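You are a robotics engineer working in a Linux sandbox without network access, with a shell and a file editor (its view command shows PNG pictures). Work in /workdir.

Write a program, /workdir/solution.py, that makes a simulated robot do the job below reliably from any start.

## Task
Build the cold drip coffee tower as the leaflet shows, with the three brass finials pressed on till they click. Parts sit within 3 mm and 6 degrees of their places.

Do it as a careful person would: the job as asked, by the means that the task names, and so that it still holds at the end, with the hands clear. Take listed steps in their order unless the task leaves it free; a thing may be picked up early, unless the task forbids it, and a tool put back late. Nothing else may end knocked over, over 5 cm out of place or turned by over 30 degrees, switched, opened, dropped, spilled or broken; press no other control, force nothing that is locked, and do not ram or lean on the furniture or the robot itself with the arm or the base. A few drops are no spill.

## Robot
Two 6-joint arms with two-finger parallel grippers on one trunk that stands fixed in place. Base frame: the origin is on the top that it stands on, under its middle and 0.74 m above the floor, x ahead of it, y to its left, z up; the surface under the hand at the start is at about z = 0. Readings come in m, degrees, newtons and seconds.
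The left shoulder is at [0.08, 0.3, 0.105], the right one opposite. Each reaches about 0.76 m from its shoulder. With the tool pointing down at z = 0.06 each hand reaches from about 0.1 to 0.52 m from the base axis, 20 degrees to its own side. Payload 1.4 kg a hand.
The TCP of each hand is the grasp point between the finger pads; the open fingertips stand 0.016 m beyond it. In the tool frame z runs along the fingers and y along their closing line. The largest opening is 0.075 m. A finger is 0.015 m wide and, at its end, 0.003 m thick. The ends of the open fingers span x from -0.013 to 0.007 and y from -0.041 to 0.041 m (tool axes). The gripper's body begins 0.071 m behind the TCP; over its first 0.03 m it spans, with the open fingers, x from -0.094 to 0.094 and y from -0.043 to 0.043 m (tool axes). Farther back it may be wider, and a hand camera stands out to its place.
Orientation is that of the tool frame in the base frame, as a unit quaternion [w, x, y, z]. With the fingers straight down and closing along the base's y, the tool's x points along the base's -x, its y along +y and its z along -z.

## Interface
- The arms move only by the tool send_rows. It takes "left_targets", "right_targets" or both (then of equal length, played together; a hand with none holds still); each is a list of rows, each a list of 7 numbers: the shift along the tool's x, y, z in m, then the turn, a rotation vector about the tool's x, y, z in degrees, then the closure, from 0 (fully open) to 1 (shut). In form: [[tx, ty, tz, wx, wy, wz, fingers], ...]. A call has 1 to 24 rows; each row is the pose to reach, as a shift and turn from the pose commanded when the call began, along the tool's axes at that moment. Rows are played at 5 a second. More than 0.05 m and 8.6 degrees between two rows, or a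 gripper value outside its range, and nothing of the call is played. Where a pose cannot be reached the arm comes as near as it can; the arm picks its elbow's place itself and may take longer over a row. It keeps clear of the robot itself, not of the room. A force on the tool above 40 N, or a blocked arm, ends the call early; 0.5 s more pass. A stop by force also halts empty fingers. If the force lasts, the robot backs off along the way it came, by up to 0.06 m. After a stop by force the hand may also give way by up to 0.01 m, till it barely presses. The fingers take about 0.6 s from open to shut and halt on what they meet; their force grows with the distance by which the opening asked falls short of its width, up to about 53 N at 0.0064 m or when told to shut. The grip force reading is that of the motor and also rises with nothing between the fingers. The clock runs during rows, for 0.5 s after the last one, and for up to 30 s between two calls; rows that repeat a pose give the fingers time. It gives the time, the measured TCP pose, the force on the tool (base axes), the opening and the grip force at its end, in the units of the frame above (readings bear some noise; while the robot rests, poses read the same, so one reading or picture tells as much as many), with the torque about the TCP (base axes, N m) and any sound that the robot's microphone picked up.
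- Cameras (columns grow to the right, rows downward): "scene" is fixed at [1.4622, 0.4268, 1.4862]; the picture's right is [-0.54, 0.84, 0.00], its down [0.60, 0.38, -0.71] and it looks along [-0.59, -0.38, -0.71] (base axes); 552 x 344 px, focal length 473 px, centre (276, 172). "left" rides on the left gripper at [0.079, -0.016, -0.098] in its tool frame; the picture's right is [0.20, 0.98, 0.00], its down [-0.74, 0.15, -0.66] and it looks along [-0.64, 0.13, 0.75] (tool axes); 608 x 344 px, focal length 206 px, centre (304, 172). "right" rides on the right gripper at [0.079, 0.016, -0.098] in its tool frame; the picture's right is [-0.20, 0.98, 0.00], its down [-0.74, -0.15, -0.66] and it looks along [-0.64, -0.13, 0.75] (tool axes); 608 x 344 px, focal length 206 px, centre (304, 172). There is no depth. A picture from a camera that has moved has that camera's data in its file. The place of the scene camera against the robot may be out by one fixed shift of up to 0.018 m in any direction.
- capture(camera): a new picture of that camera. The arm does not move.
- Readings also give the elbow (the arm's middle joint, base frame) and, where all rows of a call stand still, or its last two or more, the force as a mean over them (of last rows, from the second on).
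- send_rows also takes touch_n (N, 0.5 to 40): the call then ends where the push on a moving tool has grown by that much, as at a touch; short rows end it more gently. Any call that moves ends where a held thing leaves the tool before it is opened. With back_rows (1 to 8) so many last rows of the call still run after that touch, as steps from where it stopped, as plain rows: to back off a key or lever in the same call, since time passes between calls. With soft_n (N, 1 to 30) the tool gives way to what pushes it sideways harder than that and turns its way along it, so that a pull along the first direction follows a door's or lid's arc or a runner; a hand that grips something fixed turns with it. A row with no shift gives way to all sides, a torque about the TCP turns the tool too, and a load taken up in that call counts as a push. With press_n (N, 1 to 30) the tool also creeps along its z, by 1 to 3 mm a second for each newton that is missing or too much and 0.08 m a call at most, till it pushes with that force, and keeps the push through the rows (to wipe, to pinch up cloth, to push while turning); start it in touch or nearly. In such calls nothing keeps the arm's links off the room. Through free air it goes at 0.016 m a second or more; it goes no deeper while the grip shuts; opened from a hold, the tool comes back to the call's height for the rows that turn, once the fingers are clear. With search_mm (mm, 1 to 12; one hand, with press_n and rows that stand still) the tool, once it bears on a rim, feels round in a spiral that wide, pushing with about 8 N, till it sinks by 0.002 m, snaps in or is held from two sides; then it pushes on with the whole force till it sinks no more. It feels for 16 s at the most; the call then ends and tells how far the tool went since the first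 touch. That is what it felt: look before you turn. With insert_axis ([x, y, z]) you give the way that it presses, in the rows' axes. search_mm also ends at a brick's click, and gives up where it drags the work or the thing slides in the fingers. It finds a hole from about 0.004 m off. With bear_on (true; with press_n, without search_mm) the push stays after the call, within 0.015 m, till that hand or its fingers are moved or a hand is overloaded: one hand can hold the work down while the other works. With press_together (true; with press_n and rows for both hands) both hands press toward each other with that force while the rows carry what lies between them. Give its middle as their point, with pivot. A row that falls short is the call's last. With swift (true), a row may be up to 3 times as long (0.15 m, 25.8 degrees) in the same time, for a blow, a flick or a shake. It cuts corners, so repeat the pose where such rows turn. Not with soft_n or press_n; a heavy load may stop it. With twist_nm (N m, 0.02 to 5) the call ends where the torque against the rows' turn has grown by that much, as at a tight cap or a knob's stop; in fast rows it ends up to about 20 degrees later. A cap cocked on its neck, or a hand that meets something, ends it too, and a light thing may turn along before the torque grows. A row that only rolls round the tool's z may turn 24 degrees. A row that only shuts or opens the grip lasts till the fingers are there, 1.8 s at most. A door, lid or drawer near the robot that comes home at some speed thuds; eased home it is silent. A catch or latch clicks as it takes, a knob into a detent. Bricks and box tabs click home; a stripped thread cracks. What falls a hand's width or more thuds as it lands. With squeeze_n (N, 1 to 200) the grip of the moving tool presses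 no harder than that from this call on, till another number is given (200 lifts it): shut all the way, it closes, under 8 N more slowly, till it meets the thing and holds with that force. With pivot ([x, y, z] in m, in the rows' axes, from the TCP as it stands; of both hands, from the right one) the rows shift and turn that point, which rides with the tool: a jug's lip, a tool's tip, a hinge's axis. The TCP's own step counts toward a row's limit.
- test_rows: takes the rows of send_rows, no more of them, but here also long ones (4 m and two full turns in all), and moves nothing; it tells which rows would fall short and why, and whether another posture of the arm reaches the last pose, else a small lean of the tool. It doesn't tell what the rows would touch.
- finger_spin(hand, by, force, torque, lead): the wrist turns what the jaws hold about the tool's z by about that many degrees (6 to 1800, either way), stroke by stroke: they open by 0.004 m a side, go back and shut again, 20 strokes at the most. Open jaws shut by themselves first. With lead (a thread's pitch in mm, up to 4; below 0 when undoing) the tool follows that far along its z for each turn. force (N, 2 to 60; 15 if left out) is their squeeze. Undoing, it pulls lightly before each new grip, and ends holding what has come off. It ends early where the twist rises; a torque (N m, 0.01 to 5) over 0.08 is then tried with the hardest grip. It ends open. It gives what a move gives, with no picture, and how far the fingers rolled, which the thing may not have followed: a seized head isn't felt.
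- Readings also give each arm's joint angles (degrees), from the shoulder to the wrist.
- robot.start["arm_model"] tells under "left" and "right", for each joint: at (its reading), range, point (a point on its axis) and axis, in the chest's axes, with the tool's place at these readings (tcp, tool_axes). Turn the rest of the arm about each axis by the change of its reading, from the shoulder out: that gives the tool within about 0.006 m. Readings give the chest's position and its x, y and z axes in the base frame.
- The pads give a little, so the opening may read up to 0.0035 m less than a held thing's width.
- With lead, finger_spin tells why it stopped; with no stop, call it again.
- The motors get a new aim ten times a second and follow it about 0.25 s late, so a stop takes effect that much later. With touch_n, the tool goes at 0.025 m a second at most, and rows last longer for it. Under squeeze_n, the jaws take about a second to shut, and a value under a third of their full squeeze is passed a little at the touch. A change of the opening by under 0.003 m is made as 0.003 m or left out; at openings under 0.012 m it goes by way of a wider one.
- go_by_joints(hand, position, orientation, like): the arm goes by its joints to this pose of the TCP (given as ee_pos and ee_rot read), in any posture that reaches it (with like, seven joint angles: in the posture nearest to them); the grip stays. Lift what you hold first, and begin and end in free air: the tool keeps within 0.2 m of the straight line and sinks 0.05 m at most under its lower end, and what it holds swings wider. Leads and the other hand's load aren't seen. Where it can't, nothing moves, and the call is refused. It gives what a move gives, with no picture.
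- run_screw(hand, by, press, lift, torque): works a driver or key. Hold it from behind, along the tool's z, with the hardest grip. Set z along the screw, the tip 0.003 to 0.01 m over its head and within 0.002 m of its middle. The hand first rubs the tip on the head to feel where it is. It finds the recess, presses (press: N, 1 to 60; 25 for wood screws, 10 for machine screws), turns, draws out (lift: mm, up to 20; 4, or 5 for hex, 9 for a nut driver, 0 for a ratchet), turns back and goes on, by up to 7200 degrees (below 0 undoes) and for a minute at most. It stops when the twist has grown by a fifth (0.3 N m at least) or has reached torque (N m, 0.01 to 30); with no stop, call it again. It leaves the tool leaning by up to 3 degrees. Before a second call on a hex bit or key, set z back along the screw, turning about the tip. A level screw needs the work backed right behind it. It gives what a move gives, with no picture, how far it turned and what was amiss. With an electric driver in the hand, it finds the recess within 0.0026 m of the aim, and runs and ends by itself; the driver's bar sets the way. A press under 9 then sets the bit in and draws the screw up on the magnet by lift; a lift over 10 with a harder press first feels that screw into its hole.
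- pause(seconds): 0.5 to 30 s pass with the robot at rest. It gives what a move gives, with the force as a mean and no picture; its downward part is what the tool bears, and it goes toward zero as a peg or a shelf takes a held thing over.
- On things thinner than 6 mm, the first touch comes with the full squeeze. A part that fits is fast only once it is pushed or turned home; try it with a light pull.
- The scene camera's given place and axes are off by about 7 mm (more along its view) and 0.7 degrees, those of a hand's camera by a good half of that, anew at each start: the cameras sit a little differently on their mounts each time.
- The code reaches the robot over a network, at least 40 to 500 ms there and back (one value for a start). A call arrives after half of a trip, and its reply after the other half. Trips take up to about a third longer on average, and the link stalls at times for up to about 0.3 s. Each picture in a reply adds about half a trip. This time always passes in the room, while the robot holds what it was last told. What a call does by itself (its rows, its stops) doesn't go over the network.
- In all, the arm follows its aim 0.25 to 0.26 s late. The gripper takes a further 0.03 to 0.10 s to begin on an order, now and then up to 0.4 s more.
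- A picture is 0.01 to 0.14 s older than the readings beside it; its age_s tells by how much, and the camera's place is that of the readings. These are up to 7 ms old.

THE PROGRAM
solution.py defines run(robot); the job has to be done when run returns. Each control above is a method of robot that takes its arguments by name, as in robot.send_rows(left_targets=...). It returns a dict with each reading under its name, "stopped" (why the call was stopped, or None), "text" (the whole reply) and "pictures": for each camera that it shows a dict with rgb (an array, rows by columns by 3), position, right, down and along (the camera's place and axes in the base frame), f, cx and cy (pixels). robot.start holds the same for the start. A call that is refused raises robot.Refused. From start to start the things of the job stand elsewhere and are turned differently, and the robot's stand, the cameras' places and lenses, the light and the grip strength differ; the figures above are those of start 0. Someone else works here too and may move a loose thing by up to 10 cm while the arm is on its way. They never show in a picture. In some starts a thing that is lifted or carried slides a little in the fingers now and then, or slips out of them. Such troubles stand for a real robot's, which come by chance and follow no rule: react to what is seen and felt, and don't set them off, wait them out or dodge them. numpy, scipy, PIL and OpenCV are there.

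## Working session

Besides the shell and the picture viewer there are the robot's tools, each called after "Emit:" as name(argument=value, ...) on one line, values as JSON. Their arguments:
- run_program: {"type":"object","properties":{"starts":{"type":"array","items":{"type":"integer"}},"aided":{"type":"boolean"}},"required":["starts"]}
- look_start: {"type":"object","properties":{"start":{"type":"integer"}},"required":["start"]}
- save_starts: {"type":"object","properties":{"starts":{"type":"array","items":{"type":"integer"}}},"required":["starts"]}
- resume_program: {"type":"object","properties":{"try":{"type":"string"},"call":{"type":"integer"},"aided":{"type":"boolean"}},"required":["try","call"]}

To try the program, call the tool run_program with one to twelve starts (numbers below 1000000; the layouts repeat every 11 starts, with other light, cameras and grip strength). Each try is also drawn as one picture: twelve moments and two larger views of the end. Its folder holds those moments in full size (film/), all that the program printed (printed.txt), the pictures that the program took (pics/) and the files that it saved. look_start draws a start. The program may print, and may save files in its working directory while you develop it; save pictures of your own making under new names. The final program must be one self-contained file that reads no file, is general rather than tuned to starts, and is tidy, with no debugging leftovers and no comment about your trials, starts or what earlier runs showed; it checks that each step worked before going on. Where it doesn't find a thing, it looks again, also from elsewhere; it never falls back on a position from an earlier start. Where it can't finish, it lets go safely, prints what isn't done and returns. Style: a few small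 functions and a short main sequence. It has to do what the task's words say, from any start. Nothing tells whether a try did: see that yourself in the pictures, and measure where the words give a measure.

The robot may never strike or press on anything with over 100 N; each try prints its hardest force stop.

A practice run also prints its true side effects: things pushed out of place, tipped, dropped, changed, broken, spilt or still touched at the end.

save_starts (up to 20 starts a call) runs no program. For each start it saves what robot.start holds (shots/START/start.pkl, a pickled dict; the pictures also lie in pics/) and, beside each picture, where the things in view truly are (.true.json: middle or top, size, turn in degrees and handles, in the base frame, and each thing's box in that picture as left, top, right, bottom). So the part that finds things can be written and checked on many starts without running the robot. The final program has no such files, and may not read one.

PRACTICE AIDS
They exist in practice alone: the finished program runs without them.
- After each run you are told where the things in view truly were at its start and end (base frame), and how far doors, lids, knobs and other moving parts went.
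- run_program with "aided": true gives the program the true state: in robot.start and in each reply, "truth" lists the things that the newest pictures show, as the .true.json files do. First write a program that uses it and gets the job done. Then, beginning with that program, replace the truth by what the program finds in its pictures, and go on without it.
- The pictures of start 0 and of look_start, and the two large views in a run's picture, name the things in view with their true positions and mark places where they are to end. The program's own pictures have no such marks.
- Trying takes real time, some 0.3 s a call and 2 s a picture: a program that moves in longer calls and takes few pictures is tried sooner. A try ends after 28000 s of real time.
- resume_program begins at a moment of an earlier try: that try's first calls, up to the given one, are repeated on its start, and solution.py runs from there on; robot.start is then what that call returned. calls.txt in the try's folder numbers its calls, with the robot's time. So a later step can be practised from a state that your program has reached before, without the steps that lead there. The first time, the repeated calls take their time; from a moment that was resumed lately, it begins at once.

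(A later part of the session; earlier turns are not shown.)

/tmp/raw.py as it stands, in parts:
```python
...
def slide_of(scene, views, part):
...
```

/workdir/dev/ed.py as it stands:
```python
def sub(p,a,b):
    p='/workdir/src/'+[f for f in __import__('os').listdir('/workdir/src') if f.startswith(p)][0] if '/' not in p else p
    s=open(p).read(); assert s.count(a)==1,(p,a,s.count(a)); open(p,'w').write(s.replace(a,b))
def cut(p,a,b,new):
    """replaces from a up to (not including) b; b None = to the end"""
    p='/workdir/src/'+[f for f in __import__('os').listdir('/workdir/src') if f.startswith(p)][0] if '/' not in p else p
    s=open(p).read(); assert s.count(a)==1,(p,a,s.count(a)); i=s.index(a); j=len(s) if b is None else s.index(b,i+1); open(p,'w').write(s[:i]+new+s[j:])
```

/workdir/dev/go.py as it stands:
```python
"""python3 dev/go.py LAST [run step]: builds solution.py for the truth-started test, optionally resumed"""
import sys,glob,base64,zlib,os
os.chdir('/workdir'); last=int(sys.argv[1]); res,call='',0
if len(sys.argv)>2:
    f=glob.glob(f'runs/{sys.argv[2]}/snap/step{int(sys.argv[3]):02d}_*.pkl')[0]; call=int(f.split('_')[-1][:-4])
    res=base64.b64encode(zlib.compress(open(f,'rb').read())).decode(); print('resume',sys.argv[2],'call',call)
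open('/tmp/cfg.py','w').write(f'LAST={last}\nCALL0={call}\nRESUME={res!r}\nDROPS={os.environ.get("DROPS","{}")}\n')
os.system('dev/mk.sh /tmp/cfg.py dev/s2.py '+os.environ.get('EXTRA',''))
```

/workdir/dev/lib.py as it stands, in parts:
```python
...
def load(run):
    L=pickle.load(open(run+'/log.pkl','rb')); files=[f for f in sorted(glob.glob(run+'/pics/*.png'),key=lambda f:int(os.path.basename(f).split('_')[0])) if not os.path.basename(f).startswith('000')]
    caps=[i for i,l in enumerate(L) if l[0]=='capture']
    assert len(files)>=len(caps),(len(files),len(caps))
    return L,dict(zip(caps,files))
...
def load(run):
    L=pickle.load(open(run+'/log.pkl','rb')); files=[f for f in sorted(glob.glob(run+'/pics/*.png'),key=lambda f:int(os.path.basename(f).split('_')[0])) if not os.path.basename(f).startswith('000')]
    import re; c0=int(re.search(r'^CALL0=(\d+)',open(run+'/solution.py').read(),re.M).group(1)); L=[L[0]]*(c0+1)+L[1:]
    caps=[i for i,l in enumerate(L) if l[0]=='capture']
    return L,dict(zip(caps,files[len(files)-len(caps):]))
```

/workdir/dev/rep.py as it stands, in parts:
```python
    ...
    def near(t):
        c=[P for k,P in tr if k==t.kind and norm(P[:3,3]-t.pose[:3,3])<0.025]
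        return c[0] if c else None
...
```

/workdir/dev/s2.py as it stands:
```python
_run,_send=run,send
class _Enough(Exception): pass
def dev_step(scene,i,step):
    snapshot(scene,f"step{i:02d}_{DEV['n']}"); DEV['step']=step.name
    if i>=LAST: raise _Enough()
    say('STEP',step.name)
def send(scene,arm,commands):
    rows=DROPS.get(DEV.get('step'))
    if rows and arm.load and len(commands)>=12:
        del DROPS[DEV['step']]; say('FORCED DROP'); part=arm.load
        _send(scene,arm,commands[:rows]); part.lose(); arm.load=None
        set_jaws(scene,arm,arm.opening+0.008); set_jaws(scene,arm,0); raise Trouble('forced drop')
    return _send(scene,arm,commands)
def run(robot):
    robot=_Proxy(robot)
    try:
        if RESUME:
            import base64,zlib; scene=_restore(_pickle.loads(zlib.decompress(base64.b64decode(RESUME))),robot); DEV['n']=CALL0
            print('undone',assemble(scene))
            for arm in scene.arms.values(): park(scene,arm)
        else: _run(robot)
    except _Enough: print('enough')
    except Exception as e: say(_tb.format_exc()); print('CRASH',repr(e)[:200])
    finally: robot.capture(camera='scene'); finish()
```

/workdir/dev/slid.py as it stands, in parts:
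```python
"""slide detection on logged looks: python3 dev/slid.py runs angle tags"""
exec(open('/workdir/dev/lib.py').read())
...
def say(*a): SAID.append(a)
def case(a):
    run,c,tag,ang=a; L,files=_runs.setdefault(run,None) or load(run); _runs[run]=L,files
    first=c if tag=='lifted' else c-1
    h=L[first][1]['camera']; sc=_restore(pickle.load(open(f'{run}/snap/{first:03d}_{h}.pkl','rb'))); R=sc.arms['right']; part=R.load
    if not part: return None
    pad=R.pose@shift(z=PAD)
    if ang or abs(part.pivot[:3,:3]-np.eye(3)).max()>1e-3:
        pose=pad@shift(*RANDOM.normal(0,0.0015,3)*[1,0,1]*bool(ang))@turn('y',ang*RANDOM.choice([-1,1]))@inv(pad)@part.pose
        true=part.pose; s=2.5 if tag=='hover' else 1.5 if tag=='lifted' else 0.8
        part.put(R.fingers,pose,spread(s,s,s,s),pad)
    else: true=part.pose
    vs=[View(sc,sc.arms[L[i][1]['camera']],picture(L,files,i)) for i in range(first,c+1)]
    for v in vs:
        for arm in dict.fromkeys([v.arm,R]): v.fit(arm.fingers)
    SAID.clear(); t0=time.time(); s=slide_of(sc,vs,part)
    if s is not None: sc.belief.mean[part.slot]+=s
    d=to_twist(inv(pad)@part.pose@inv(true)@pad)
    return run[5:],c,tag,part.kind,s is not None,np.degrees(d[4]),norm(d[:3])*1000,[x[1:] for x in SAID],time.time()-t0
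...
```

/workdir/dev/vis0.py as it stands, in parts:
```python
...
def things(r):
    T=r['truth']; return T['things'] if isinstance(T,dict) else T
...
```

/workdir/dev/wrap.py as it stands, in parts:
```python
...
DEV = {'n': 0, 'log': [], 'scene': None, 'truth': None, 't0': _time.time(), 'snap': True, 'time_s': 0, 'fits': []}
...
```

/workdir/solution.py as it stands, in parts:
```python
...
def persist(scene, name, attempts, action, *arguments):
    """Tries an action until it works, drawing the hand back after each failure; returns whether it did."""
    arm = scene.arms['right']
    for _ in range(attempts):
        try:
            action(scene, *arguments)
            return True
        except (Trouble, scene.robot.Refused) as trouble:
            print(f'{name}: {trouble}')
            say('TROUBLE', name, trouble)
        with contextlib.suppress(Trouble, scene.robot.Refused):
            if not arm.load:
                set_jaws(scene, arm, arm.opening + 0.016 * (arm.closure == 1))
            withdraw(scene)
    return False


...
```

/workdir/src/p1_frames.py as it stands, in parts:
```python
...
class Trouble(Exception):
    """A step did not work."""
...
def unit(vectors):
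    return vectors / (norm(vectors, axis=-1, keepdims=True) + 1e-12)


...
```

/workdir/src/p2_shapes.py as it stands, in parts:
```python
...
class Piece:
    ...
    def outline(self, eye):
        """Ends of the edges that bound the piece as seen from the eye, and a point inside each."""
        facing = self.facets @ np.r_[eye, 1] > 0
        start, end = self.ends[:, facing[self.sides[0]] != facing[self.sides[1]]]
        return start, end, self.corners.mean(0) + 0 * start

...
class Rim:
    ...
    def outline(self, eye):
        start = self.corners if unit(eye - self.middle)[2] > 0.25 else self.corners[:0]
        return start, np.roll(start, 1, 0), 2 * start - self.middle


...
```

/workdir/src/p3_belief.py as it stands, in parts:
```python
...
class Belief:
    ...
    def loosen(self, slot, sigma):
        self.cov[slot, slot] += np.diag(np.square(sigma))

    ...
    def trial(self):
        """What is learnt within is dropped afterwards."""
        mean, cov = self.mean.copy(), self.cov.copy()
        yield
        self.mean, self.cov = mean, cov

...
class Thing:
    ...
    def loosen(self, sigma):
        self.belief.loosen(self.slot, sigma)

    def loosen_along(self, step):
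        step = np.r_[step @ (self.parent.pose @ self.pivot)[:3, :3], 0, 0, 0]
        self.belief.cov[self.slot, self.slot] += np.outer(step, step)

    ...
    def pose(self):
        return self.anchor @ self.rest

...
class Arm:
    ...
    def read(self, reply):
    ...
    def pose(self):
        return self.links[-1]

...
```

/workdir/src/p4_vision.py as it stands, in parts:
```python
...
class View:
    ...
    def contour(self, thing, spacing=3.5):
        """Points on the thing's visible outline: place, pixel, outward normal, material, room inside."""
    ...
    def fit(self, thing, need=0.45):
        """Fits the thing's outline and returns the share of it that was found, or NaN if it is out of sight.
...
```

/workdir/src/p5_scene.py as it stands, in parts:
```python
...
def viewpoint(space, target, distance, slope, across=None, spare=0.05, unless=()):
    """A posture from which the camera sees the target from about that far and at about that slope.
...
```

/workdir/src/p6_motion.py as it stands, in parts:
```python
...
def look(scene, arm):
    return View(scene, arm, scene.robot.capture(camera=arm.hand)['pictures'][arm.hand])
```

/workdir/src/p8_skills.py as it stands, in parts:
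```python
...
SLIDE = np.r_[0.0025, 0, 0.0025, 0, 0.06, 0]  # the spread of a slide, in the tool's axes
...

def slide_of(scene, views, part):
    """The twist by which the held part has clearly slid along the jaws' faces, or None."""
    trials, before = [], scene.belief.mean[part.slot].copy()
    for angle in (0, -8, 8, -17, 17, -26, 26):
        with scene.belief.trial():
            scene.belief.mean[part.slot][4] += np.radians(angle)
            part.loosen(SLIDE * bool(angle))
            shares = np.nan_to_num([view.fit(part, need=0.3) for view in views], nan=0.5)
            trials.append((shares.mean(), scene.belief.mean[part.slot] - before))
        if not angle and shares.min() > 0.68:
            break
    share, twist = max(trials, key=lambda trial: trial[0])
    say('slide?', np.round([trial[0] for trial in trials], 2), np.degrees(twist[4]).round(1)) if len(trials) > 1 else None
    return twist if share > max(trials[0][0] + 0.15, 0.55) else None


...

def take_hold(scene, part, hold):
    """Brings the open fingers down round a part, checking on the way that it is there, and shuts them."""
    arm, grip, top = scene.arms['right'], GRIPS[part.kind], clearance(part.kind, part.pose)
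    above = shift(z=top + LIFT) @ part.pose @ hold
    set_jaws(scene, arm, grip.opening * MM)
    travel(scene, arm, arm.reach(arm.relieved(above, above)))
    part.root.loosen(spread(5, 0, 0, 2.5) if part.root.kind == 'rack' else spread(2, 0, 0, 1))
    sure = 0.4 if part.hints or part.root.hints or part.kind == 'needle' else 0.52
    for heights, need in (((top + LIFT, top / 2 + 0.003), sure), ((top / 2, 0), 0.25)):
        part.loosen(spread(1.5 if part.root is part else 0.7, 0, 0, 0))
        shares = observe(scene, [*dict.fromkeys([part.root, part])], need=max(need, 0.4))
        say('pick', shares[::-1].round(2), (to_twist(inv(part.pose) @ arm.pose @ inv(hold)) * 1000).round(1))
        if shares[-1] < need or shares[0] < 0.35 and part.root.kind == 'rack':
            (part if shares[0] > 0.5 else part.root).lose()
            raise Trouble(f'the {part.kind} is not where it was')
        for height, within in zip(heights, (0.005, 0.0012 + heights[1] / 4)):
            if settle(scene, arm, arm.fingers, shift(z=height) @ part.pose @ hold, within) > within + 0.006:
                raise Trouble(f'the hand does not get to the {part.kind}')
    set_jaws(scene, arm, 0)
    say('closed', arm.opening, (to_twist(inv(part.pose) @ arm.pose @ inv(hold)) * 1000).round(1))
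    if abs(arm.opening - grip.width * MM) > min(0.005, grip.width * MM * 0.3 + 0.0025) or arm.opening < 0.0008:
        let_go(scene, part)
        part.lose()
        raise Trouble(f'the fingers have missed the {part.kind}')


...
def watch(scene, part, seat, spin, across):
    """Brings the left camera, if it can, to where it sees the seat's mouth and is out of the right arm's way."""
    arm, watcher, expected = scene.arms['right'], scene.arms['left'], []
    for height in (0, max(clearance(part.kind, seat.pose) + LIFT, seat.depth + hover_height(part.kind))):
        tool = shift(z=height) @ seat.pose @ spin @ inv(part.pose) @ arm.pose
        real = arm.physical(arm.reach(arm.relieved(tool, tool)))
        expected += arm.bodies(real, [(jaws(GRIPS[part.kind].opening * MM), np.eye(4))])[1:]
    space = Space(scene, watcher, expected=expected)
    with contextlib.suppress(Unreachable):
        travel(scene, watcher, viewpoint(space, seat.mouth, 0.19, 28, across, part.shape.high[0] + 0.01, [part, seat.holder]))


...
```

```bash
cd /workdir; export OMP_NUM_THREADS=1 OPENBLAS_NUM_THREADS=1; cat > /tmp/raw2.py <<'E'
import pickle,numpy as np,collections
np.set_printoptions(precision=2,suppress=True,linewidth=220)
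for ang in (0,18):
    out=pickle.load(open(f'/tmp/raw{ang}.pkl','rb')); by=collections.defaultdict(list)
    for r in out:
        trials=r[7][0][0]
        sh=np.array([np.nan_to_num(t[0],nan=0.5).mean() for t in trials]); tw=np.degrees([t[2][4] for t in trials])
        far=abs(tw)>9; near=abs(tw)<=5
        b=sh[near].max() if near.any() else sh[0]; k=np.argmax(np.where(far,sh,-1))
        by[r[3],r[2]].append((b,sh[k] if far.any() else 0,tw[k]+r[5],sh[0]))
    print('==',ang)
    for k,v in sorted(by.items()):
        v=np.array(v); g=v[:,1]-v[:,0]
        print(f'{k[0]:16s}{k[1]:7s}',len(v),'near',np.percentile(v[:,0],[0,10,50,100]),'far',np.percentile(v[:,1],[0,50,100]),'gain',np.sort(g)[-3:] if not ang else np.percentile(g,[0,25,50]), 'err %.0f'%np.median(abs(v[:,2])) if ang else '')
E
python3 /tmp/raw2.py
```

```text
== 0
carafe          hover   8 near [0.68 0.68 0.69 0.75] far [0.41 0.46 0.53] gain [-0.22 -0.21 -0.15] 
carafe          lifted  8 near [0.71 0.72 0.73 0.77] far [0.27 0.37 0.48] gain [-0.32 -0.31 -0.29] 
carafe          near    13 near [0.6  0.66 0.7  0.76] far [0.39 0.46 0.5 ] gain [-0.21 -0.2  -0.19] 
coffee cylinder hover   8 near [0.71 0.71 0.77 0.8 ] far [0.37 0.42 0.45] gain [-0.33 -0.32 -0.29] 
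coffee cylinder lifted  8 near [0.61 0.65 0.72 0.77] far [0.43 0.55 0.59] gain [-0.13 -0.13 -0.02] 
coffee cylinder near    11 near [0.59 0.72 0.74 0.77] far [0.37 0.45 0.47] gain [-0.26 -0.26 -0.19] 
dark post       hover   24 near [0.66 0.75 0.81 0.89] far [0.   0.33 0.48] gain [-0.42 -0.37 -0.26] 
dark post       lifted  24 near [0.26 0.55 0.75 0.82] far [0.33 0.49 0.66] gain [-0.09 -0.05  0.07] 
dark post       near    44 near [0.64 0.74 0.82 0.87] far [0.2  0.35 0.47] gain [-0.37 -0.35 -0.31] 
drip dish       hover   8 near [0.64 0.69 0.8  0.83] far [0.28 0.4  0.49] gain [-0.34 -0.34 -0.33] 
drip dish       lifted  8 near [0.84 0.85 0.87 0.91] far [0.6  0.66 0.81] gain [-0.21 -0.15 -0.05] 
drip dish       near    14 near [0.71 0.75 0.81 0.86] far [0.33 0.4  0.47] gain [-0.36 -0.34 -0.3 ] 
filter          hover   8 near [0.52 0.56 0.64 0.9 ] far [0.3  0.37 0.43] gain [-0.23 -0.23 -0.18] 
filter          lifted  8 near [0.83 0.89 0.97 1.  ] far [0.36 0.45 0.56] gain [-0.48 -0.44 -0.29] 
filter          near    12 near [0.59 0.64 0.75 0.91] far [0.32 0.38 0.44] gain [-0.27 -0.27 -0.21] 
finial          hover   30 near [0.56 0.72 0.82 0.97] far [0.   0.61 0.85] gain [0.08 0.08 0.09] 
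finial          lifted  25 near [0.37 0.69 0.81 0.94] far [0.46 0.84 0.97] gain [0.09 0.1  0.1 ] 
finial          near    90 near [0.33 0.62 0.77 0.9 ] far [0.43 0.65 0.86] gain [0.16 0.17 0.2 ] 
funnel          hover   8 near [0.64 0.71 0.81 0.85] far [0.35 0.39 0.46] gain [-0.38 -0.35 -0.29] 
funnel          lifted  9 near [0.25 0.34 0.8  0.97] far [0.37 0.49 0.66] gain [-0.08  0.17  0.41] 
funnel          near    9 near [0.64 0.69 0.78 0.89] far [0.32 0.41 0.54] gain [-0.36 -0.22 -0.16] 
globe           hover   7 near [0.57 0.59 0.62 0.7 ] far [0.49 0.52 0.58] gain [-0.1  -0.06 -0.02] 
globe           lifted  7 near [0.54 0.56 0.65 0.76] far [0.5  0.54 0.71] gain [-0.03  0.01  0.02] 
globe           near    16 near [0.54 0.55 0.61 0.73] far [0.   0.46 0.54] gain [-0.07 -0.07 -0.07] 
lid             hover   7 near [0.71 0.72 0.76 0.89] far [0.46 0.5  0.56] gain [-0.26 -0.22 -0.22] 
lid             lifted  7 near [0.67 0.67 0.76 0.92] far [0.38 0.46 0.65] gain [-0.25 -0.17 -0.16] 
lid             near    13 near [0.64 0.66 0.77 0.83] far [0.4  0.51 0.65] gain [-0.12 -0.1  -0.08] 
needle          hover   7 near [0.55 0.63 0.73 0.83] far [0.   0.44 0.71] gain [-0.29 -0.25  0.15] 
needle          lifted  6 near [0.69 0.71 0.77 0.88] far [0.65 0.71 0.8 ] gain [-0.03 -0.02 -0.01] 
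needle          near    14 near [0.65 0.72 0.75 0.83] far [0.28 0.41 0.55] gain [-0.25 -0.21 -0.13] 
pale post       hover   24 near [0.62 0.66 0.73 0.83] far [0.26 0.35 0.41] gain [-0.32 -0.29 -0.27] 
pale post       lifted  24 near [0.37 0.42 0.54 0.76] far [0.37 0.57 0.8 ] gain [0.17 0.2  0.21] 
pale post       near    47 near [0.63 0.65 0.7  0.82] far [0.22 0.36 0.53] gain [-0.23 -0.2  -0.18] 
shelf           hover   16 near [0.31 0.74 0.79 0.9 ] far [0.25 0.32 0.84] gain [-0.43 -0.42  0.53] 
shelf           lifted  16 near [0.59 0.6  0.72 0.88] far [0.18 0.39 0.57] gain [-0.2  -0.19 -0.01] 
shelf           near    29 near [0.68 0.73 0.79 0.9 ] far [0.   0.29 0.44] gain [-0.42 -0.4  -0.31] 
spreader        hover   8 near [0.67 0.67 0.72 0.79] far [0.46 0.57 0.6 ] gain [-0.11 -0.11 -0.1 ] 
spreader        lifted  8 near [0.8  0.81 0.9  0.95] far [0.71 0.82 0.9 ] gain [-0.05 -0.03  0.01] 
spreader        near    16 near [0.65 0.69 0.79 0.91] far [0.4  0.52 0.61] gain [-0.16 -0.15 -0.13] 
== 18
carafe          hover   8 near [0.38 0.4  0.43 0.54] far [0.69 0.7  0.73] gain [0.17 0.23 0.27] err 0
carafe          lifted  8 near [0.21 0.24 0.31 0.48] far [0.62 0.75 0.78] gain [0.15 0.38 0.44] err 2
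carafe          near    5 near [0.4  0.41 0.42 0.44] far [0.66 0.7  0.73] gain [0.22 0.25 0.27] err 1
coffee cylinder hover   8 near [0.36 0.37 0.41 0.46] far [0.66 0.78 0.8 ] gain [0.2  0.29 0.35] err 1
coffee cylinder lifted  8 near [0.4  0.4  0.43 0.56] far [0.6  0.72 0.78] gain [0.16 0.2  0.24] err 1
coffee cylinder near    2 near [0.33 0.33 0.33 0.33] far [0.63 0.68 0.72] gain [0.3  0.32 0.34] err 0
dark post       hover   24 near [0.21 0.23 0.29 0.78] far [0.66 0.8  0.9 ] gain [0.   0.43 0.5 ] err 1
dark post       lifted  24 near [0.18 0.32 0.43 0.51] far [0.29 0.72 0.84] gain [0.1  0.22 0.29] err 1
dark post       near    13 near [0.14 0.15 0.23 0.39] far [0.63 0.8  0.86] gain [0.32 0.47 0.56] err 0
drip dish       hover   8 near [0.32 0.33 0.37 0.47] far [0.67 0.81 0.83] gain [0.2  0.36 0.42] err 1
drip dish       lifted  8 near [0.18 0.3  0.41 0.59] far [0.8  0.87 0.9 ] gain [0.31 0.43 0.46] err 0
drip dish       near    4 near [0.17 0.19 0.25 0.27] far [0.75 0.8  0.85] gain [0.51 0.53 0.54] err 0
filter          hover   8 near [0.33 0.33 0.4  0.86] far [0.47 0.63 0.91] gain [0.04 0.12 0.22] err 0
filter          lifted  8 near [0.3  0.33 0.39 0.53] far [0.82 0.96 1.  ] gain [0.34 0.43 0.58] err 0
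filter          near    1 near [0.33 0.33 0.33 0.33] far [0.59 0.59 0.59] gain [0.25 0.25 0.25] err 1
finial          hover   30 near [0.4  0.5  0.57 0.83] far [0.68 0.8  0.97] gain [-0.03  0.16  0.21] err 2
finial          lifted  25 near [0.34 0.46 0.67 0.9 ] far [0.42 0.83 0.97] gain [-0.03  0.04  0.12] err 6
finial          near    30 near [0.27 0.38 0.52 0.74] far [0.48 0.75 0.93] gain [0.03 0.18 0.22] err 3
funnel          hover   8 near [0.29 0.33 0.4  0.5 ] far [0.63 0.79 0.85] gain [0.21 0.36 0.39] err 1
funnel          lifted  9 near [0.24 0.28 0.44 0.63] far [0.41 0.81 0.97] gain [-0.22  0.16  0.33] err 2
funnel          near    3 near [0.24 0.25 0.31 0.32] far [0.62 0.69 0.87] gain [0.37 0.38 0.38] err 1
globe           hover   7 near [0.4  0.45 0.5  0.63] far [0.57 0.61 0.71] gain [0.   0.06 0.09] err 0
globe           lifted  7 near [0.27 0.28 0.46 0.58] far [0.57 0.69 0.73] gain [0.09 0.16 0.27] err 3
globe           near    5 near [0.23 0.25 0.3  0.49] far [0.54 0.61 0.62] gain [0.13 0.16 0.26] err 2
lid             hover   7 near [0.37 0.38 0.48 0.55] far [0.72 0.78 0.81] gain [0.23 0.25 0.26] err 1
lid             lifted  7 near [0.22 0.23 0.41 0.59] far [0.67 0.79 0.95] gain [0.15 0.3  0.46] err 1
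lid             near    5 near [0.38 0.38 0.43 0.53] far [0.58 0.76 0.89] gain [0.19 0.22 0.22] err 0
needle          hover   7 near [0.35 0.35 0.43 0.54] far [0.67 0.74 0.84] gain [0.16 0.32 0.32] err 1
needle          lifted  6 near [0.51 0.51 0.63 0.72] far [0.72 0.78 0.91] gain [0.12 0.13 0.17] err 4
needle          near    5 near [0.32 0.33 0.39 0.5 ] far [0.73 0.78 0.83] gain [0.28 0.32 0.39] err 1
pale post       hover   24 near [0.22 0.25 0.33 0.6 ] far [0.6  0.71 0.83] gain [0.07 0.34 0.41] err 1
pale post       lifted  24 near [0.32 0.36 0.47 0.77] far [0.44 0.62 0.77] gain [-0.17  0.05  0.13] err 3
pale post       near    20 near [0.14 0.21 0.28 0.41] far [0.62 0.69 0.8 ] gain [0.23 0.36 0.41] err 0
shelf           hover   16 near [0.25 0.28 0.32 0.86] far [0.36 0.79 0.9 ] gain [-0.48  0.42  0.48] err 0
shelf           lifted  16 near [0.13 0.17 0.35 0.59] far [0.57 0.71 0.92] gain [-0.02  0.29  0.39] err 1
shelf           near    9 near [0.18 0.19 0.25 0.35] far [0.7  0.81 0.9 ] gain [0.41 0.47 0.53] err 0
spreader        hover   8 near [0.43 0.45 0.48 0.61] far [0.6  0.71 0.79] gain [0.06 0.15 0.23] err 0
spreader        lifted  8 near [0.34 0.4  0.5  0.55] far [0.81 0.9  0.95] gain [0.31 0.37 0.43] err 1
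spreader        near    4 near [0.39 0.42 0.48 0.53] far [0.79 0.81 0.85] gain [0.3  0.31 0.34] err 0
```

```bash
cd /workdir; export OMP_NUM_THREADS=1 OPENBLAS_NUM_THREADS=1; cat > /tmp/raw2.py <<'E'
import pickle,numpy as np,collections,sys
np.set_printoptions(precision=2,suppress=True,linewidth=220)
res=collections.defaultdict(dict)
for ang in (0,18):
    out=pickle.load(open(f'/tmp/raw{ang}.pkl','rb')); by=collections.defaultdict(list)
    for r in out:
        if r[2]=='lifted' or r[0].endswith('27') and r[1]>490: continue
        trials=r[7][0][0]; n=np.array(trials[0][1])
        S=np.array([np.nan_to_num(t[0],nan=0.5) for t in trials]); tw=np.degrees([t[2][4] for t in trials])
        zs=[]
        for w in (np.ones(2),np.sqrt(n),n):
            sh=S@w/w.sum(); far=abs(tw)>6; far[0]=False
            g=(sh[far].max() if far.any() else 0)-sh[~far].max()
            zs.append(g/np.sqrt((w**2/np.maximum(n,5)).sum()/w.sum()**2))
        by[r[3]].append(zs+[*n])
    for k,v in by.items(): res[k][ang]=np.array(v)
for k,d in res.items():
    print(f'{k:16s} n',np.median(d[0][:,3:],0),*[f'| {np.sort(d[0][:,j])[-3:]} vs {np.percentile(d[18][:,j],[10,25,50])}' for j in range(3)])
E
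python3 /tmp/raw2.py
```

```text
drip dish        n [84. 39.] | [-3.15 -3.11 -3.07] vs [3.2  3.68 4.83] | [-3.31 -3.2  -3.08] vs [3.05 3.77 5.02] | [-3.18 -3.12 -2.91] vs [2.79 3.8  4.99]
carafe           n [98. 59.] | [-2.39 -2.33 -1.82] vs [2.47 2.68 3.28] | [-2.35 -2.35 -1.96] vs [2.46 2.6  3.28] | [-2.32 -2.2  -2.08] vs [2.39 2.52 3.23]
funnel           n [69. 21.] | [-2.47 -1.88 -1.37] vs [2.41 2.91 3.24] | [-2.44 -1.71 -1.54] vs [2.87 3.49 3.75] | [-2.25 -1.63 -1.42] vs [3.03 3.65 4.19]
pale post        n [109.  43.] | [-1.74 -1.34  0.18] vs [2.9  3.62 4.41] | [-1.51 -1.02  0.21] vs [2.7  3.27 4.15] | [-1.17 -0.66  0.23] vs [2.42 2.84 3.64]
shelf            n [148.  93.] | [-4.7  -4.02 -3.58] vs [5.01 6.05 6.78] | [-4.74 -4.33 -3.98] vs [5.03 6.33 6.88] | [-4.71 -4.58 -4.31] vs [4.93 6.35 6.9 ]
coffee cylinder  n [111.  69.] | [-2.71 -2.63 -1.4 ] vs [3.65 3.82 4.26] | [-2.43 -2.42 -1.52] vs [3.44 3.67 4.18] | [-2.18 -2.12 -1.62] vs [3.19 3.39 3.96]
filter           n [59.5 38. ] | [-1.78 -1.73 -0.99] vs [0.46 1.4  2.21] | [-1.92 -1.69 -1.2 ] vs [0.5  1.48 2.31] | [-2.04 -1.64 -1.41] vs [0.52 1.56 2.39]
spreader         n [64. 24.] | [-0.98 -0.92 -0.91] vs [0.64 1.44 1.84] | [-0.87 -0.86 -0.81] vs [0.55 1.54 2.16] | [-0.78 -0.67 -0.57] vs [0.49 1.63 2.3 ]
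dark post        n [95. 54.] | [-3.37 -2.97 -2.55] vs [1.6  3.95 5.57] | [-3.15 -3.09 -2.34] vs [2.03 3.84 5.42] | [-2.95 -2.48 -1.96] vs [2.06 3.56 5.13]
finial           n [30. 12.] | [1.   1.34 1.52] vs [0.67 0.84 1.16] | [0.99 1.24 1.6 ] vs [0.63 0.84 1.12] | [0.94 1.12 1.29] vs [0.55 0.81 1.14]
globe            n [107.  58.] | [-0.78 -0.76 -0.22] vs [0.59 1.02 1.5 ] | [-0.91 -0.71 -0.25] vs [0.64 1.08 1.52] | [-0.88 -0.63 -0.33] vs [0.64 1.06 1.5 ]
lid              n [60. 35.] | [-0.79 -0.74 -0.68] vs [1.9  2.13 2.34] | [-0.96 -0.9  -0.83] vs [2.05 2.18 2.51] | [-1.19 -1.12 -0.85] vs [2.03 2.1  2.83]
needle           n [89. 64.] | [-1.95 -1.15  1.85] vs [3.43 3.9  4.08] | [-1.85 -1.15  1.74] vs [3.28 3.83 3.93] | [-1.74 -1.14  1.63] vs [3.1  3.66 3.82]
```

```bash
cd /workdir; awk '/STEP finial 1/{p=1} /STEP globe/{p=0} p' runs/024_start29/say.txt | grep -v "press \|TEXT" | cut -c1-170 | sed 's/ lag.*//' | tail -75
```

```text
[603 877s 725r] near [0.8  0.6  0.85 0.  ] [ 0.9  0.7 13.5] 0.0 sd [2.  0.4 0.2]
[607 879s 728r] near [0.78 0.7  0.9  0.  ] [ 1.7 -1.3 13.4] 0.2 sd [2.4 0.4 0.2]
[610 880s 731r] near [0.8  0.62 0.92 0.  ] [-0.2 -0.8 13.8] 0.6 sd [2.5 0.5 0.2]
[613 883s 735r] down [0.79 0.71 0.75 0.  ] [ 1.2 -4.   9. ] 2.2 sd [2.5 0.5 0.2]
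[623 898s 751r] near [0.79 0.78 0.81 0.  ] [ 1.8  2.8 14.3] 0.0 sd [2.5 0.5 0.2]
[628 901s 754r] near [0.83 0.77 0.87 0.91] [-3.1  2.1 14.8] 0.1 sd [0.5 0.3 0.2]
[631 902s 757r] near [0.8  0.82 0.87 0.  ] [-0.7  3.  14.2] 1.0 sd [2.  0.4 0.2]
[634 905s 762r] down [0.95 0.76 0.58 0.  ] [ 4.5 -2.5  9. ] 2.5 sd [2.4 0.5 0.2]
[641 910s 770r] near [0.91 0.69 0.81 0.82] [-1.3  4.9 15.1] 0.7 sd [0.6 0.3 0.2]
[644 911s 773r] near [0.91 0.64 0.81 0.  ] [ 0.1  2.9 13. ] 0.3 sd [2.1 0.4 0.2]
[647 914s 777r] down [0.77 0.8  0.49 0.  ] [ 4.2 -3.   8.7] 2.5 sd [2.5 0.5 0.2]
[654 919s 784r] near [0.91 0.68 0.68 0.  ] [-0.9  3.5 14.3] 0.1 sd [2.5 0.5 0.2]
[658 921s 787r] near [0.93 0.77 0.85 0.  ] [-0.7  3.8 13.7] 0.2 sd [2.5 0.5 0.2]
[661 923s 790r] near [0.9  0.73 0.85 0.  ] [-2.2  4.  14.4] 0.3 sd [2.5 0.5 0.2]
[664 925s 794r] down [0.94 0.7  0.7  0.  ] [0.9 1.1 9. ] 2.9 sd [2.5 0.5 0.2]
[670 929s 801r] near [0.82 0.77 0.83 0.  ] [-3.6  2.9 13.1] 0.2 sd [2.5 0.5 0.2]
[673 931s 804r] near [0.88 0.83 0.81 0.82] [-5.3  6.7 14.8] 0.7 sd [0.5 0.4 0.2]
[678 934s 807r] near [0.92 0.76 0.81 0.73] [-3.7  5.  15.1] 0.3 sd [0.5 0.3 0.2]
[681 936s 812r] down [0.96 0.75 0.58 0.  ] [-1.4  2.6  9.1] 2.4 sd [2.1 0.4 0.3]
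[689 942s 820r] near [0.89 0.72 0.81 0.82] [-3.6  3.6 15.3] 0.4 sd [0.6 0.3 0.2]
[694 945s 823r] near [0.89 0.74 0.81 0.82] [-3.7  0.8 14.7] 0.3 sd [0.6 0.3 0.2]
[697 948s 828r] down [0.94 0.72 0.57 0.  ] [-0.8 -1.5  9.2] 2.6 sd [2.1 0.4 0.3]
[703 952s 835r] near [0.91 0.6  0.8  0.8 ] [-1.4  1.1 14.5] 0.5 sd [0.6 0.3 0.2]
[706 954s 839r] down [0.94 0.79 0.56 0.  ] [ 0.7 -0.9  9. ] 2.3 sd [2.2 0.4 0.2]
[713 960s 846r] near [0.91 0.68 0.77 0.  ] [ 1.2  3.1 14. ] 0.3 sd [2.5 0.4 0.2]
[716 961s 849r] near [0.9  0.55 0.77 0.  ] [ 1.   4.  13.7] 0.4 sd [2.5 0.4 0.2]
[719 964s 854r] down [0.84 0.85 0.54 0.  ] [4.  0.6 9.4] 2.9 sd [2.5 0.4 0.2]
[725 968s 861r] near [0.91 0.87 0.75 0.  ] [-2.4  4.7 13.8] 0.6 sd [2.5 0.4 0.2]
[728 969s 864r] near [0.88 0.96 0.75 0.  ] [-1.3  6.1 14. ] 0.3 sd [2.5 0.4 0.2]
[733 972s 867r] near [0.87 0.91 0.75 0.8 ] [-5.4  8.6 14.7] 0.3 sd [0.5 0.4 0.2]
[736 975s 872r] down [0.84 0.88 0.46 0.  ] [0.4 4.5 9. ] 1.8 sd [2.1 0.4 0.3]
[744 981s 880r] near [0.86 0.74 0.69 0.  ] [-3.2  3.8 13.6] 0.1 sd [2.5 0.4 0.2]
[747 982s 882r] near [0.86 0.65 0.69 0.  ] [-5.1  3.1 13.9] 0.5 sd [2.5 0.4 0.2]
[750 984s 884r] near [0.87 0.78 0.77 0.  ] [-4.5  4.  14.1] 0.1 sd [2.5 0.4 0.2]
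[753 986s 889r] down [0.96 0.84 0.65 0.  ] [-3.9  4.1  9.5] 3.2 sd [2.6 0.5 0.3]
[761 992s 896r] near [0.89 0.82 0.89 0.  ] [-2.3 -2.2 12.5] 0.2 sd [2.5 0.4 0.2]
[764 994s 898r] near [0.9  0.84 0.89 0.  ] [-4.1 -0.5 13.4] 0.5 sd [2.5 0.4 0.2]
[767 996s 902r] down [0.9  0.8  0.81 0.  ] [-1.5 -1.1  9. ] 2.7 sd [2.6 0.4 0.2]
[775 1002s 909r] near [0.87 0.92 0.87 0.  ] [-1.8 -0.7 14.3] 0.4 sd [2.5 0.4 0.2]
[779 1004s 911r] near [0.87 0.96 0.87 0.  ] [-2.3 -2.8 14.3] 0.6 sd [2.5 0.4 0.2]
[782 1007s 916r] down [0.92 0.61 0.81 0.  ] [ 4.1 -7.3  7.3] 4.4 sd [3.4 0.8 0.5]
[789 1012s 922r] near [0.91 0.82 0.87 0.  ] [-0.6  5.8 13.8] 6.0 sd [3.2 0.5 0.5]
[794 1015s 925r] near [0.83 0.7  0.87 0.  ] [ 0.1  0.  15. ] 2.7 sd [3.  0.5 0.7]
[797 1018s 929r] down [0.71 0.76 0.85 0.  ] [ 2.5 -0.1  7.9] 1.6 sd [2.8 0.5 0.6]
[801 1023s 940r] free place 22 2.257068901055036
[811 1044s 953r] laid [1.] [ 0.2255 -0.4941  0.0097] 87.4551956201869
[811 1044s 953r] TROUBLE finial 2 the finial does not go in
[815 1053s 956r] choose finial [55.      1.0666  0.9196] [ 0.2255 -0.4941  0.0097] 87
[818 1057s 958r] pick [1.] [  0.9 -30.6   2.8   2.6   9.7  -1.2]
[820 1058s 959r] pick [1.] [ -0.8 -10.1  -0.9  -3.1  -3.3   2.6]
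[822 1061s 960r] closed 0.0203 [ 0.6  0.2  0.3  3.7 -4.5 -4.6]
[824 1062s 962r] lifted 0.0203 [0.84] [ -0.3   0.1  -1.2  -1.4 -11.2  15.7]
[830 1078s 972r] hover [0.88 0.69 0.87 0.79] [-0.1  1.9 22. ] 2.0 sd [0.7 0.4 0.2]
[835 1081s 975r] near [0.84 0.68 0.8  0.82] [ 1.   0.2 13.7] 0.6 sd [0.4 0.2 0.2]
[840 1084s 978r] near [0.88 0.76 0.83 0.91] [ 0.5  0.1 14.3] 0.4 sd [0.4 0.2 0.1]
[843 1087s 982r] down [0.87 0.79 0.86 0.91] [0.7 0.7 2.4] 1.5 sd [0.3 0.2 0.2]
[847 1091s 985r] after [0.75 0.94 0.91 0.82] [0.4 0.4 2.1] 0.3 sd [0.2 0.1 0.2]
[847 1091s 985r] pressing [50.     30.0232  0.783 ]
[850 1095s 987r] pick [0.85 0.  ] [ 0.6  1.4 39.9  3.2  1.2  1.4]
[852 1097s 988r] pick [0.79 0.  ] [-0.9  0.2 19.  -0.2 -8.8  8.7]
[854 1099s 990r] closed 0.0203 [-0.3 -0.4 -0.8 -3.7  2.2 -2.6]
[863 1112s 1007r] STEP finial 3
[865 1119s 1010r] choose finial [48.      0.7252  0.917 ] [ 0.2692 -0.7138  0.0206] 0
[869 1128s 1014r] pick [1.   0.96] [-1.1 -1.  42.5  7.5 -0.3  6.6]
[871 1130s 1015r] pick [1.   0.94] [-1.   0.8 18.2  0.6  8.1 -2.2]
[875 1134s 1016r] closed 0.0203 [-1.4 -0.9 -0.8 -3.1  5.9 -0.5]
[877 1136s 1018r] lifted 0.0201 [1.] [-3.8 -2.5 -8.5 56.4 46.   3.2]
[883 1151s 1029r] hover [0.84 0.88 0.79 0.48] [ 1.1  2.3 21.3] 2.3 sd [0.5 0.5 0.2]
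[888 1155s 1032r] near [0.76 0.76 0.83 0.61] [-0.4  0.  13.9] 0.2 sd [0.2 0.2 0.1]
[891 1158s 1036r] down [0.83 0.83 0.86 0.75] [ 0.  -0.7  1.4] 0.7 sd [0.2 0.2 0.2]
[895 1162s 1040r] after [0.8  0.78 0.77 0.71] [ 0.4 -0.4  1.7] 0.5 sd [0.2 0.2 0.2]
[895 1162s 1040r] pressing [65.     25.6045  0.7452]
[898 1166s 1042r] pick [0.83 0.  ] [ -0.7   0.9  39.8   2.8 -10.7  -1.7]
[900 1168s 1043r] pick [0.81 0.  ] [-0.   1.  17.6  7.6  2.3 -1.4]
[902 1170s 1045r] closed 0.0204 [ 0.9  0.2 -1.3 -1.9 -0.7  0.9]
```

```bash
cd /workdir; export OMP_NUM_THREADS=1 OPENBLAS_NUM_THREADS=1; cat > /tmp/raw3.py <<'E'
import pickle,numpy as np,collections,sys
np.set_printoptions(precision=2,suppress=True,linewidth=220)
out=pickle.load(open(f'/tmp/raw0.pkl','rb'))
for r in out:
    if r[2]=='lifted' : continue
    trials=r[7][0][0]; n=np.array(trials[0][1])
    S=np.array([np.nan_to_num(t[0],nan=0.5) for t in trials]); tw=np.degrees([t[2][4] for t in trials])
    w=np.sqrt(n); sh=S@w/w.sum(); far=abs(tw)>6; far[0]=False
    g=(sh[far].max() if far.any() else 0)-sh[~far].max()
    if g>0.04: print(r[:4],n,round(g,2),sh,tw.round(),S[0],S[sh.argmax()])
E
python3 /tmp/raw3.py
```

```text
('024_start23', 812, 'hover', 'needle') [88 64] 0.14 [0.56 0.68 0.69 0.64 0.41 0.7  0.36] [-10. -12. -11. -13.  15. -13.  24.] [0.64 0.47] [0.67 0.74]
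('024_start25', 523, 'near', 'finial') [29 15] 0.09 [0.63 0.59 0.6  0.56 0.72 0.52 0.61] [  0.  -2.   7.  -8.  19. -23.  24.] [0.55 0.73] [0.62 0.86]
('024_start25', 539, 'near', 'finial') [31 17] 0.18 [0.58 0.76 0.68 0.67 0.64 0.46 0.55] [ -0.  -7.   9. -12.  15. -29.  23.] [0.7  0.41] [0.77 0.75]
('024_start25', 585, 'hover', 'finial') [32 11] 0.05 [0.76 0.75 0.76 0.67 0.77 0.66 0.81] [  2.   1.   8.  -2.  10. -12.  12.] [0.77 0.73] [0.75 0.91]
('024_start25', 590, 'near', 'finial') [32 12] 0.15 [0.68 0.84 0.68 0.7  0.63 0.55 0.51] [  0.  -7.   9. -10.  14. -23.  25.] [0.63 0.77] [0.74 1.  ]
('024_start26', 598, 'hover', 'finial') [21 14] 0.08 [0.57 0.49 0.52 0.65 0.63 0.6  0.6 ] [  1.  -8.   2. -11.  20. -24.  25.] [0.68 0.43] [0.65 0.64]
('024_start26', 603, 'near', 'finial') [17 12] 0.12 [0.62 0.67 0.76 0.69 0.78 0.63 0.57] [  0.  -4.   9. -18.  16. -26.  23.] [0.81 0.38] [0.81 0.75]
('024_start27', 499, 'hover', 'shelf') [203 118] 0.5 [0.34 0.83 0.32 0.83 0.22 0.83 0.23] [ -6. -14.   1. -14.  20. -14.  21.] [0.44 0.19] [0.79 0.89]
('024_start27', 619, 'near', 'finial') [22 19] 0.11 [0.34 0.3  0.27 0.31 0.44 0.43 0.43] [  0.  -7.   8. -15.  14. -25.  27.] [0.44 0.22] [0.68 0.19]
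('024_start27', 624, 'near', 'finial') [21 19] 0.2 [0.37 0.37 0.39 0.48 0.38 0.57 0.34] [  0.  -7.   8.  -9.  17. -26.  26.] [0.57 0.15] [0.71 0.41]
('024_start27', 657, 'near', 'finial') [24 22] 0.18 [0.55 0.91 0.73 0.65 0.67 0.71 0.81] [ -0.  -7.   5. -12.  13. -18.  17.] [0.64 0.45] [0.92 0.89]
('024_start29', 595, 'hover', 'finial') [34 11] 0.08 [0.75 0.73 0.83 0.64 0.72 0.63 0.57] [  1.  -3.   9.  -8.  14. -13.  24.] [0.72 0.82] [0.79 0.91]
('024_start29', 603, 'near', 'finial') [30  9] 0.13 [0.57 0.59 0.72 0.58 0.66 0.5  0.61] [  0.  -4.  10. -14.  18. -26.  24.] [0.61 0.5 ] [0.71 0.73]
('024_start29', 644, 'near', 'finial') [27  8] 0.08 [0.58 0.63 0.6  0.62 0.57 0.46 0.71] [  0.  -3.  12. -11.  17. -24.  25.] [0.63 0.5 ] [0.71 0.7 ]
('024_start29', 713, 'near', 'finial') [33  9] 0.05 [0.65 0.65 0.71 0.7  0.6  0.49 0.57] [  0.  -4.   9.  -8.  16. -20.  24.] [0.68 0.6 ] [0.81 0.5 ]
('024_start29', 747, 'near', 'finial') [29 10] 0.05 [0.75 0.78 0.64 0.84 0.58 0.59 0.58] [  0.  -4.  11.  -9.  17. -17.  28.] [0.67 0.9 ] [0.86 0.8 ]
('024_start29', 789, 'near', 'finial') [21  7] 0.31 [0.53 0.53 0.52 0.84 0.5  0.58 0.6 ] [ -0.   0.   1.  -8.   7. -23.  25.] [0.77 0.1 ] [0.86 0.8 ]
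('024_start29', 794, 'near', 'finial') [22  8] 0.06 [0.64 0.62 0.59 0.57 0.64 0.7  0.44] [ -1.  -7.   0.  -9.  20. -18.  27.] [0.91 0.2 ] [0.64 0.8 ]
```

```bash
cd /workdir; export OMP_NUM_THREADS=1 OPENBLAS_NUM_THREADS=1; python3 - <<'E'
exec(open('/workdir/dev/ed.py').read())
cut('p8','def slide_of','def take_hold','''def follow_slide(scene, views, part):
    """Tries whether the held part has clearly slid along the jaws' faces, and raises if that has tipped it."""
    before, trials = scene.belief.mean[part.slot].copy(), []
    weights = np.sqrt([len(view.contour(part)[0]) + 1 for view in views])
    for angle in (None, 0, -9, 9, -18, 18, -27, 27):
        with scene.belief.trial():
            if angle is not None:
                scene.belief.mean[part.slot][4] += np.radians(angle)
                part.loosen(SLIDE)
            shares = np.nan_to_num([view.fit(part, need=0.3) for view in views], nan=0.5)
            twist = scene.belief.mean[part.slot] - before
        tipped = abs(twist[4]) > np.radians(6)
        handicap = (1 + tipped) * (angle is not None) / norm(weights)
        trials.append((np.average(shares, weights=weights) - handicap, twist, tipped))
        if angle is None and shares.min() > 0.68:
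            return
    merit, twist, tipped = max(trials, key=lambda trial: trial[0])
    say('slide?', np.round([trial[0] for trial in trials], 2), np.degrees(twist[4]).round(1)) if merit > trials[0][0] or tipped else None
    if merit > 0.35 and (tipped or merit > trials[0][0]):
        scene.belief.mean[part.slot] += twist
        part.loosen(SLIDE)
        if tipped:
            raise Trouble(f'the {part.kind} has slid in the fingers')


def observe(scene, things, hands=('right',), need=0.45):
    """Fits things, then whatever else is near, to new pictures; returns the best share found of each one's outline.

    The right camera judges the distance of a part poorly, so that is left to the left one where it looks too.
    """
    right, views, shares = scene.arms['right'], [look(scene, scene.arms[hand]) for hand in hands], []
    for view in views:
        for arm in dict.fromkeys([view.arm, right]):
            view.fit(arm.fingers)
    if right.load and len(views) > 1:
        follow_slide(scene, views, right.load)
    for view in views:
        if view.arm is not right and len(view.contour(things[0])[0]) >= 5:
            things[0].loosen_along(0.002 * unit(things[0].middle - right.camera.pose[:3, 3]))
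        shares.append([view.fit(thing, need) for thing in things])
        for other in scene.things:
            if other.known and other not in things and norm(other.pose[:3, 3] - things[0].pose[:3, 3]) < 0.22:
                view.fit(other, need=0.65)
    DEV['shares'] = np.array(shares)  # DEV
    return np.fmax.reduce(shares)


''')
sub('dev/slid.py',"""s=slide_of(sc,vs,part)
    if s is not None: sc.belief.mean[part.slot]+=s
""","""s=None
    try: follow_slide(sc,vs,part)
    except Trouble: s=1
""")
sub('p8',"viewpoint(space, seat.mouth, 0.19, 28,","viewpoint(space, seat.mouth, min(0.14 + part.shape.radius, 0.19), 28,")
E
time python3 dev/slid.py 024 0 hover,near,down;  time python3 dev/slid.py 024 17 hover
```

```text
704 mean time 0.37 searched 33
('024_start23', 812, 'hover', 'needle') -11.6 6.3 [(array([0.48, 0.52, 0.51, 0.19, 0.48, 0.25, 0.51, 0.18]), np.float64(-11.8))]
('024_start26', 196, 'hover', 'pale post') -6.8 1.9 [(array([0.62, 0.46, 0.36, 0.47, 0.15, 0.1 , 0.16, 0.04]), np.float64(-6.7))]
('024_start27', 499, 'hover', 'shelf') -14.3 5.1 [(array([0.41, 0.38, 0.72, 0.2 , 0.72, 0.11, 0.72, 0.16]), np.float64(-14.3))]
('024_start27', 649, 'down', 'finial') -12.9 7.4 [(array([0.45, 0.5 , 0.51, 0.48, 0.51, 0.44, 0.28, 0.3 ]), np.float64(-12.7))]
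('024_start27', 657, 'near', 'finial') -6.9 8.5 [(array([0.55, 0.51, 0.62, 0.51, 0.33, 0.4 , 0.37, 0.53]), np.float64(-6.8))]
163 mean time 0.73 searched 131
('carafe', 'hover') 8 found 8 rest [ 0  0  1 -1  0 -2 -1 -2]
('coffee cylinder', 'hover') 8 found 8 rest [ 0 -1  1 -1  0  0  1  1]
('dark post', 'hover') 24 found 18 rest [ 17  17   0  17   1  -1  -2   2   1 -11  -1  -1   0   1  17   3]
('drip dish', 'hover') 8 found 7 rest [17 -2 -1 -1 -1  0 -1 -1]
('filter', 'hover') 8 found 6 rest [  0   0   0  17 -17   0   1   0]
('finial', 'hover') 30 found 13 rest [-10 -17 -17  -6 -17 -10  -4  17 -17  -2  17 -17  17 -17   1 -10]
('funnel', 'hover') 8 found 8 rest [ 0 -2 -1  1 -6 -2  2 -6]
('globe', 'hover') 7 found 5 rest [-17   5   5   8   4 -17   0]
('lid', 'hover') 7 found 7 rest [-1 -1 -5 -1 -1 -1 -1]
('needle', 'hover') 7 found 7 rest [ -1 -12   1   0   0   0  -1]
('pale post', 'hover') 24 found 24 rest [-1  4  0 -1 -1  2  2  0 -1 -3 -7 -1 -1 -1 -2  4]
('shelf', 'hover') 16 found 12 rest [  0  -3   0 -17 -17  -1   0 -17   0 -17   0  -5  -1  -1   0  -1]
('spreader', 'hover') 8 found 8 rest [ 0  0 -4 -4 -6 -4 -5  0]
real	3m0.310s
user	5m45.577s
sys	0m8.037s

real	1m13.912s
user	2m16.792s
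sys	0m7.189s
```

```bash
cd /workdir; export OMP_NUM_THREADS=1 OPENBLAS_NUM_THREADS=1; python3 - <<'E'
exec(open('/workdir/dev/ed.py').read())
sub('p8',"""shares.min() > 0.68:
            return
""","""shares.min() > 0.68:
            break
""")
sub('p8',"tipped = abs(twist[4]) > np.radians(6)","tipped = abs(twist[4]) > np.radians(7)")
sub('p9',"except (Trouble, scene.robot.Refused) as trouble:","except (Trouble, ValueError, scene.robot.Refused) as trouble:")
sub('p9',"say('TROUBLE', name, trouble)","say('TROUBLE', name, trouble, _tb.format_exc() if isinstance(trouble, ValueError) else '')")
E
time python3 dev/slid.py 024 17 hover; python3 dev/go.py 20; grep -c . solution.py
```

```text
163 mean time 0.74 searched 135
('carafe', 'hover') 8 found 8 rest [ 0  0  1 -1  0 -2 -2  1]
('coffee cylinder', 'hover') 8 found 8 rest [ 0 -1  1 -1  0  0  1  1]
('dark post', 'hover') 24 found 23 rest [  0   2   0   1   1  -1  -2   2   1 -17  -1  -1   0   1   1   3]
('drip dish', 'hover') 8 found 8 rest [ 2 -2 -1 -1 -1  0  1 -1]
('filter', 'hover') 8 found 7 rest [  0   0   0   1 -17   0   0   0]
('finial', 'hover') 30 found 8 rest [-17 -17 -17  -6 -17 -17  -4  17 -17  -2  17 -17  17 -17   1 -17]
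('funnel', 'hover') 8 found 8 rest [ 0 -2 -1  1 -6 -2  4 -2]
('globe', 'hover') 7 found 4 rest [-17   5   5   8   4 -17 -17]
('lid', 'hover') 7 found 7 rest [-1 -1 -5 -1  0 -1 -1]
('needle', 'hover') 7 found 7 rest [ -1 -12   1   0  -1   0  -1]
('pale post', 'hover') 24 found 24 rest [-1  4  0 -1 -1  2  2  0 -1 -3 -7 -1 -1 -1 -2  4]
('shelf', 'hover') 16 found 15 rest [  0  -3   0   0   0  -1   0  -1   0 -17   0  -5   1  -1   0  -1]
('spreader', 'hover') 8 found 8 rest [ 0  0 -4 -4 -6 -4 27  0]
1568
real	1m14.526s
user	2m16.896s
sys	0m6.988s
```

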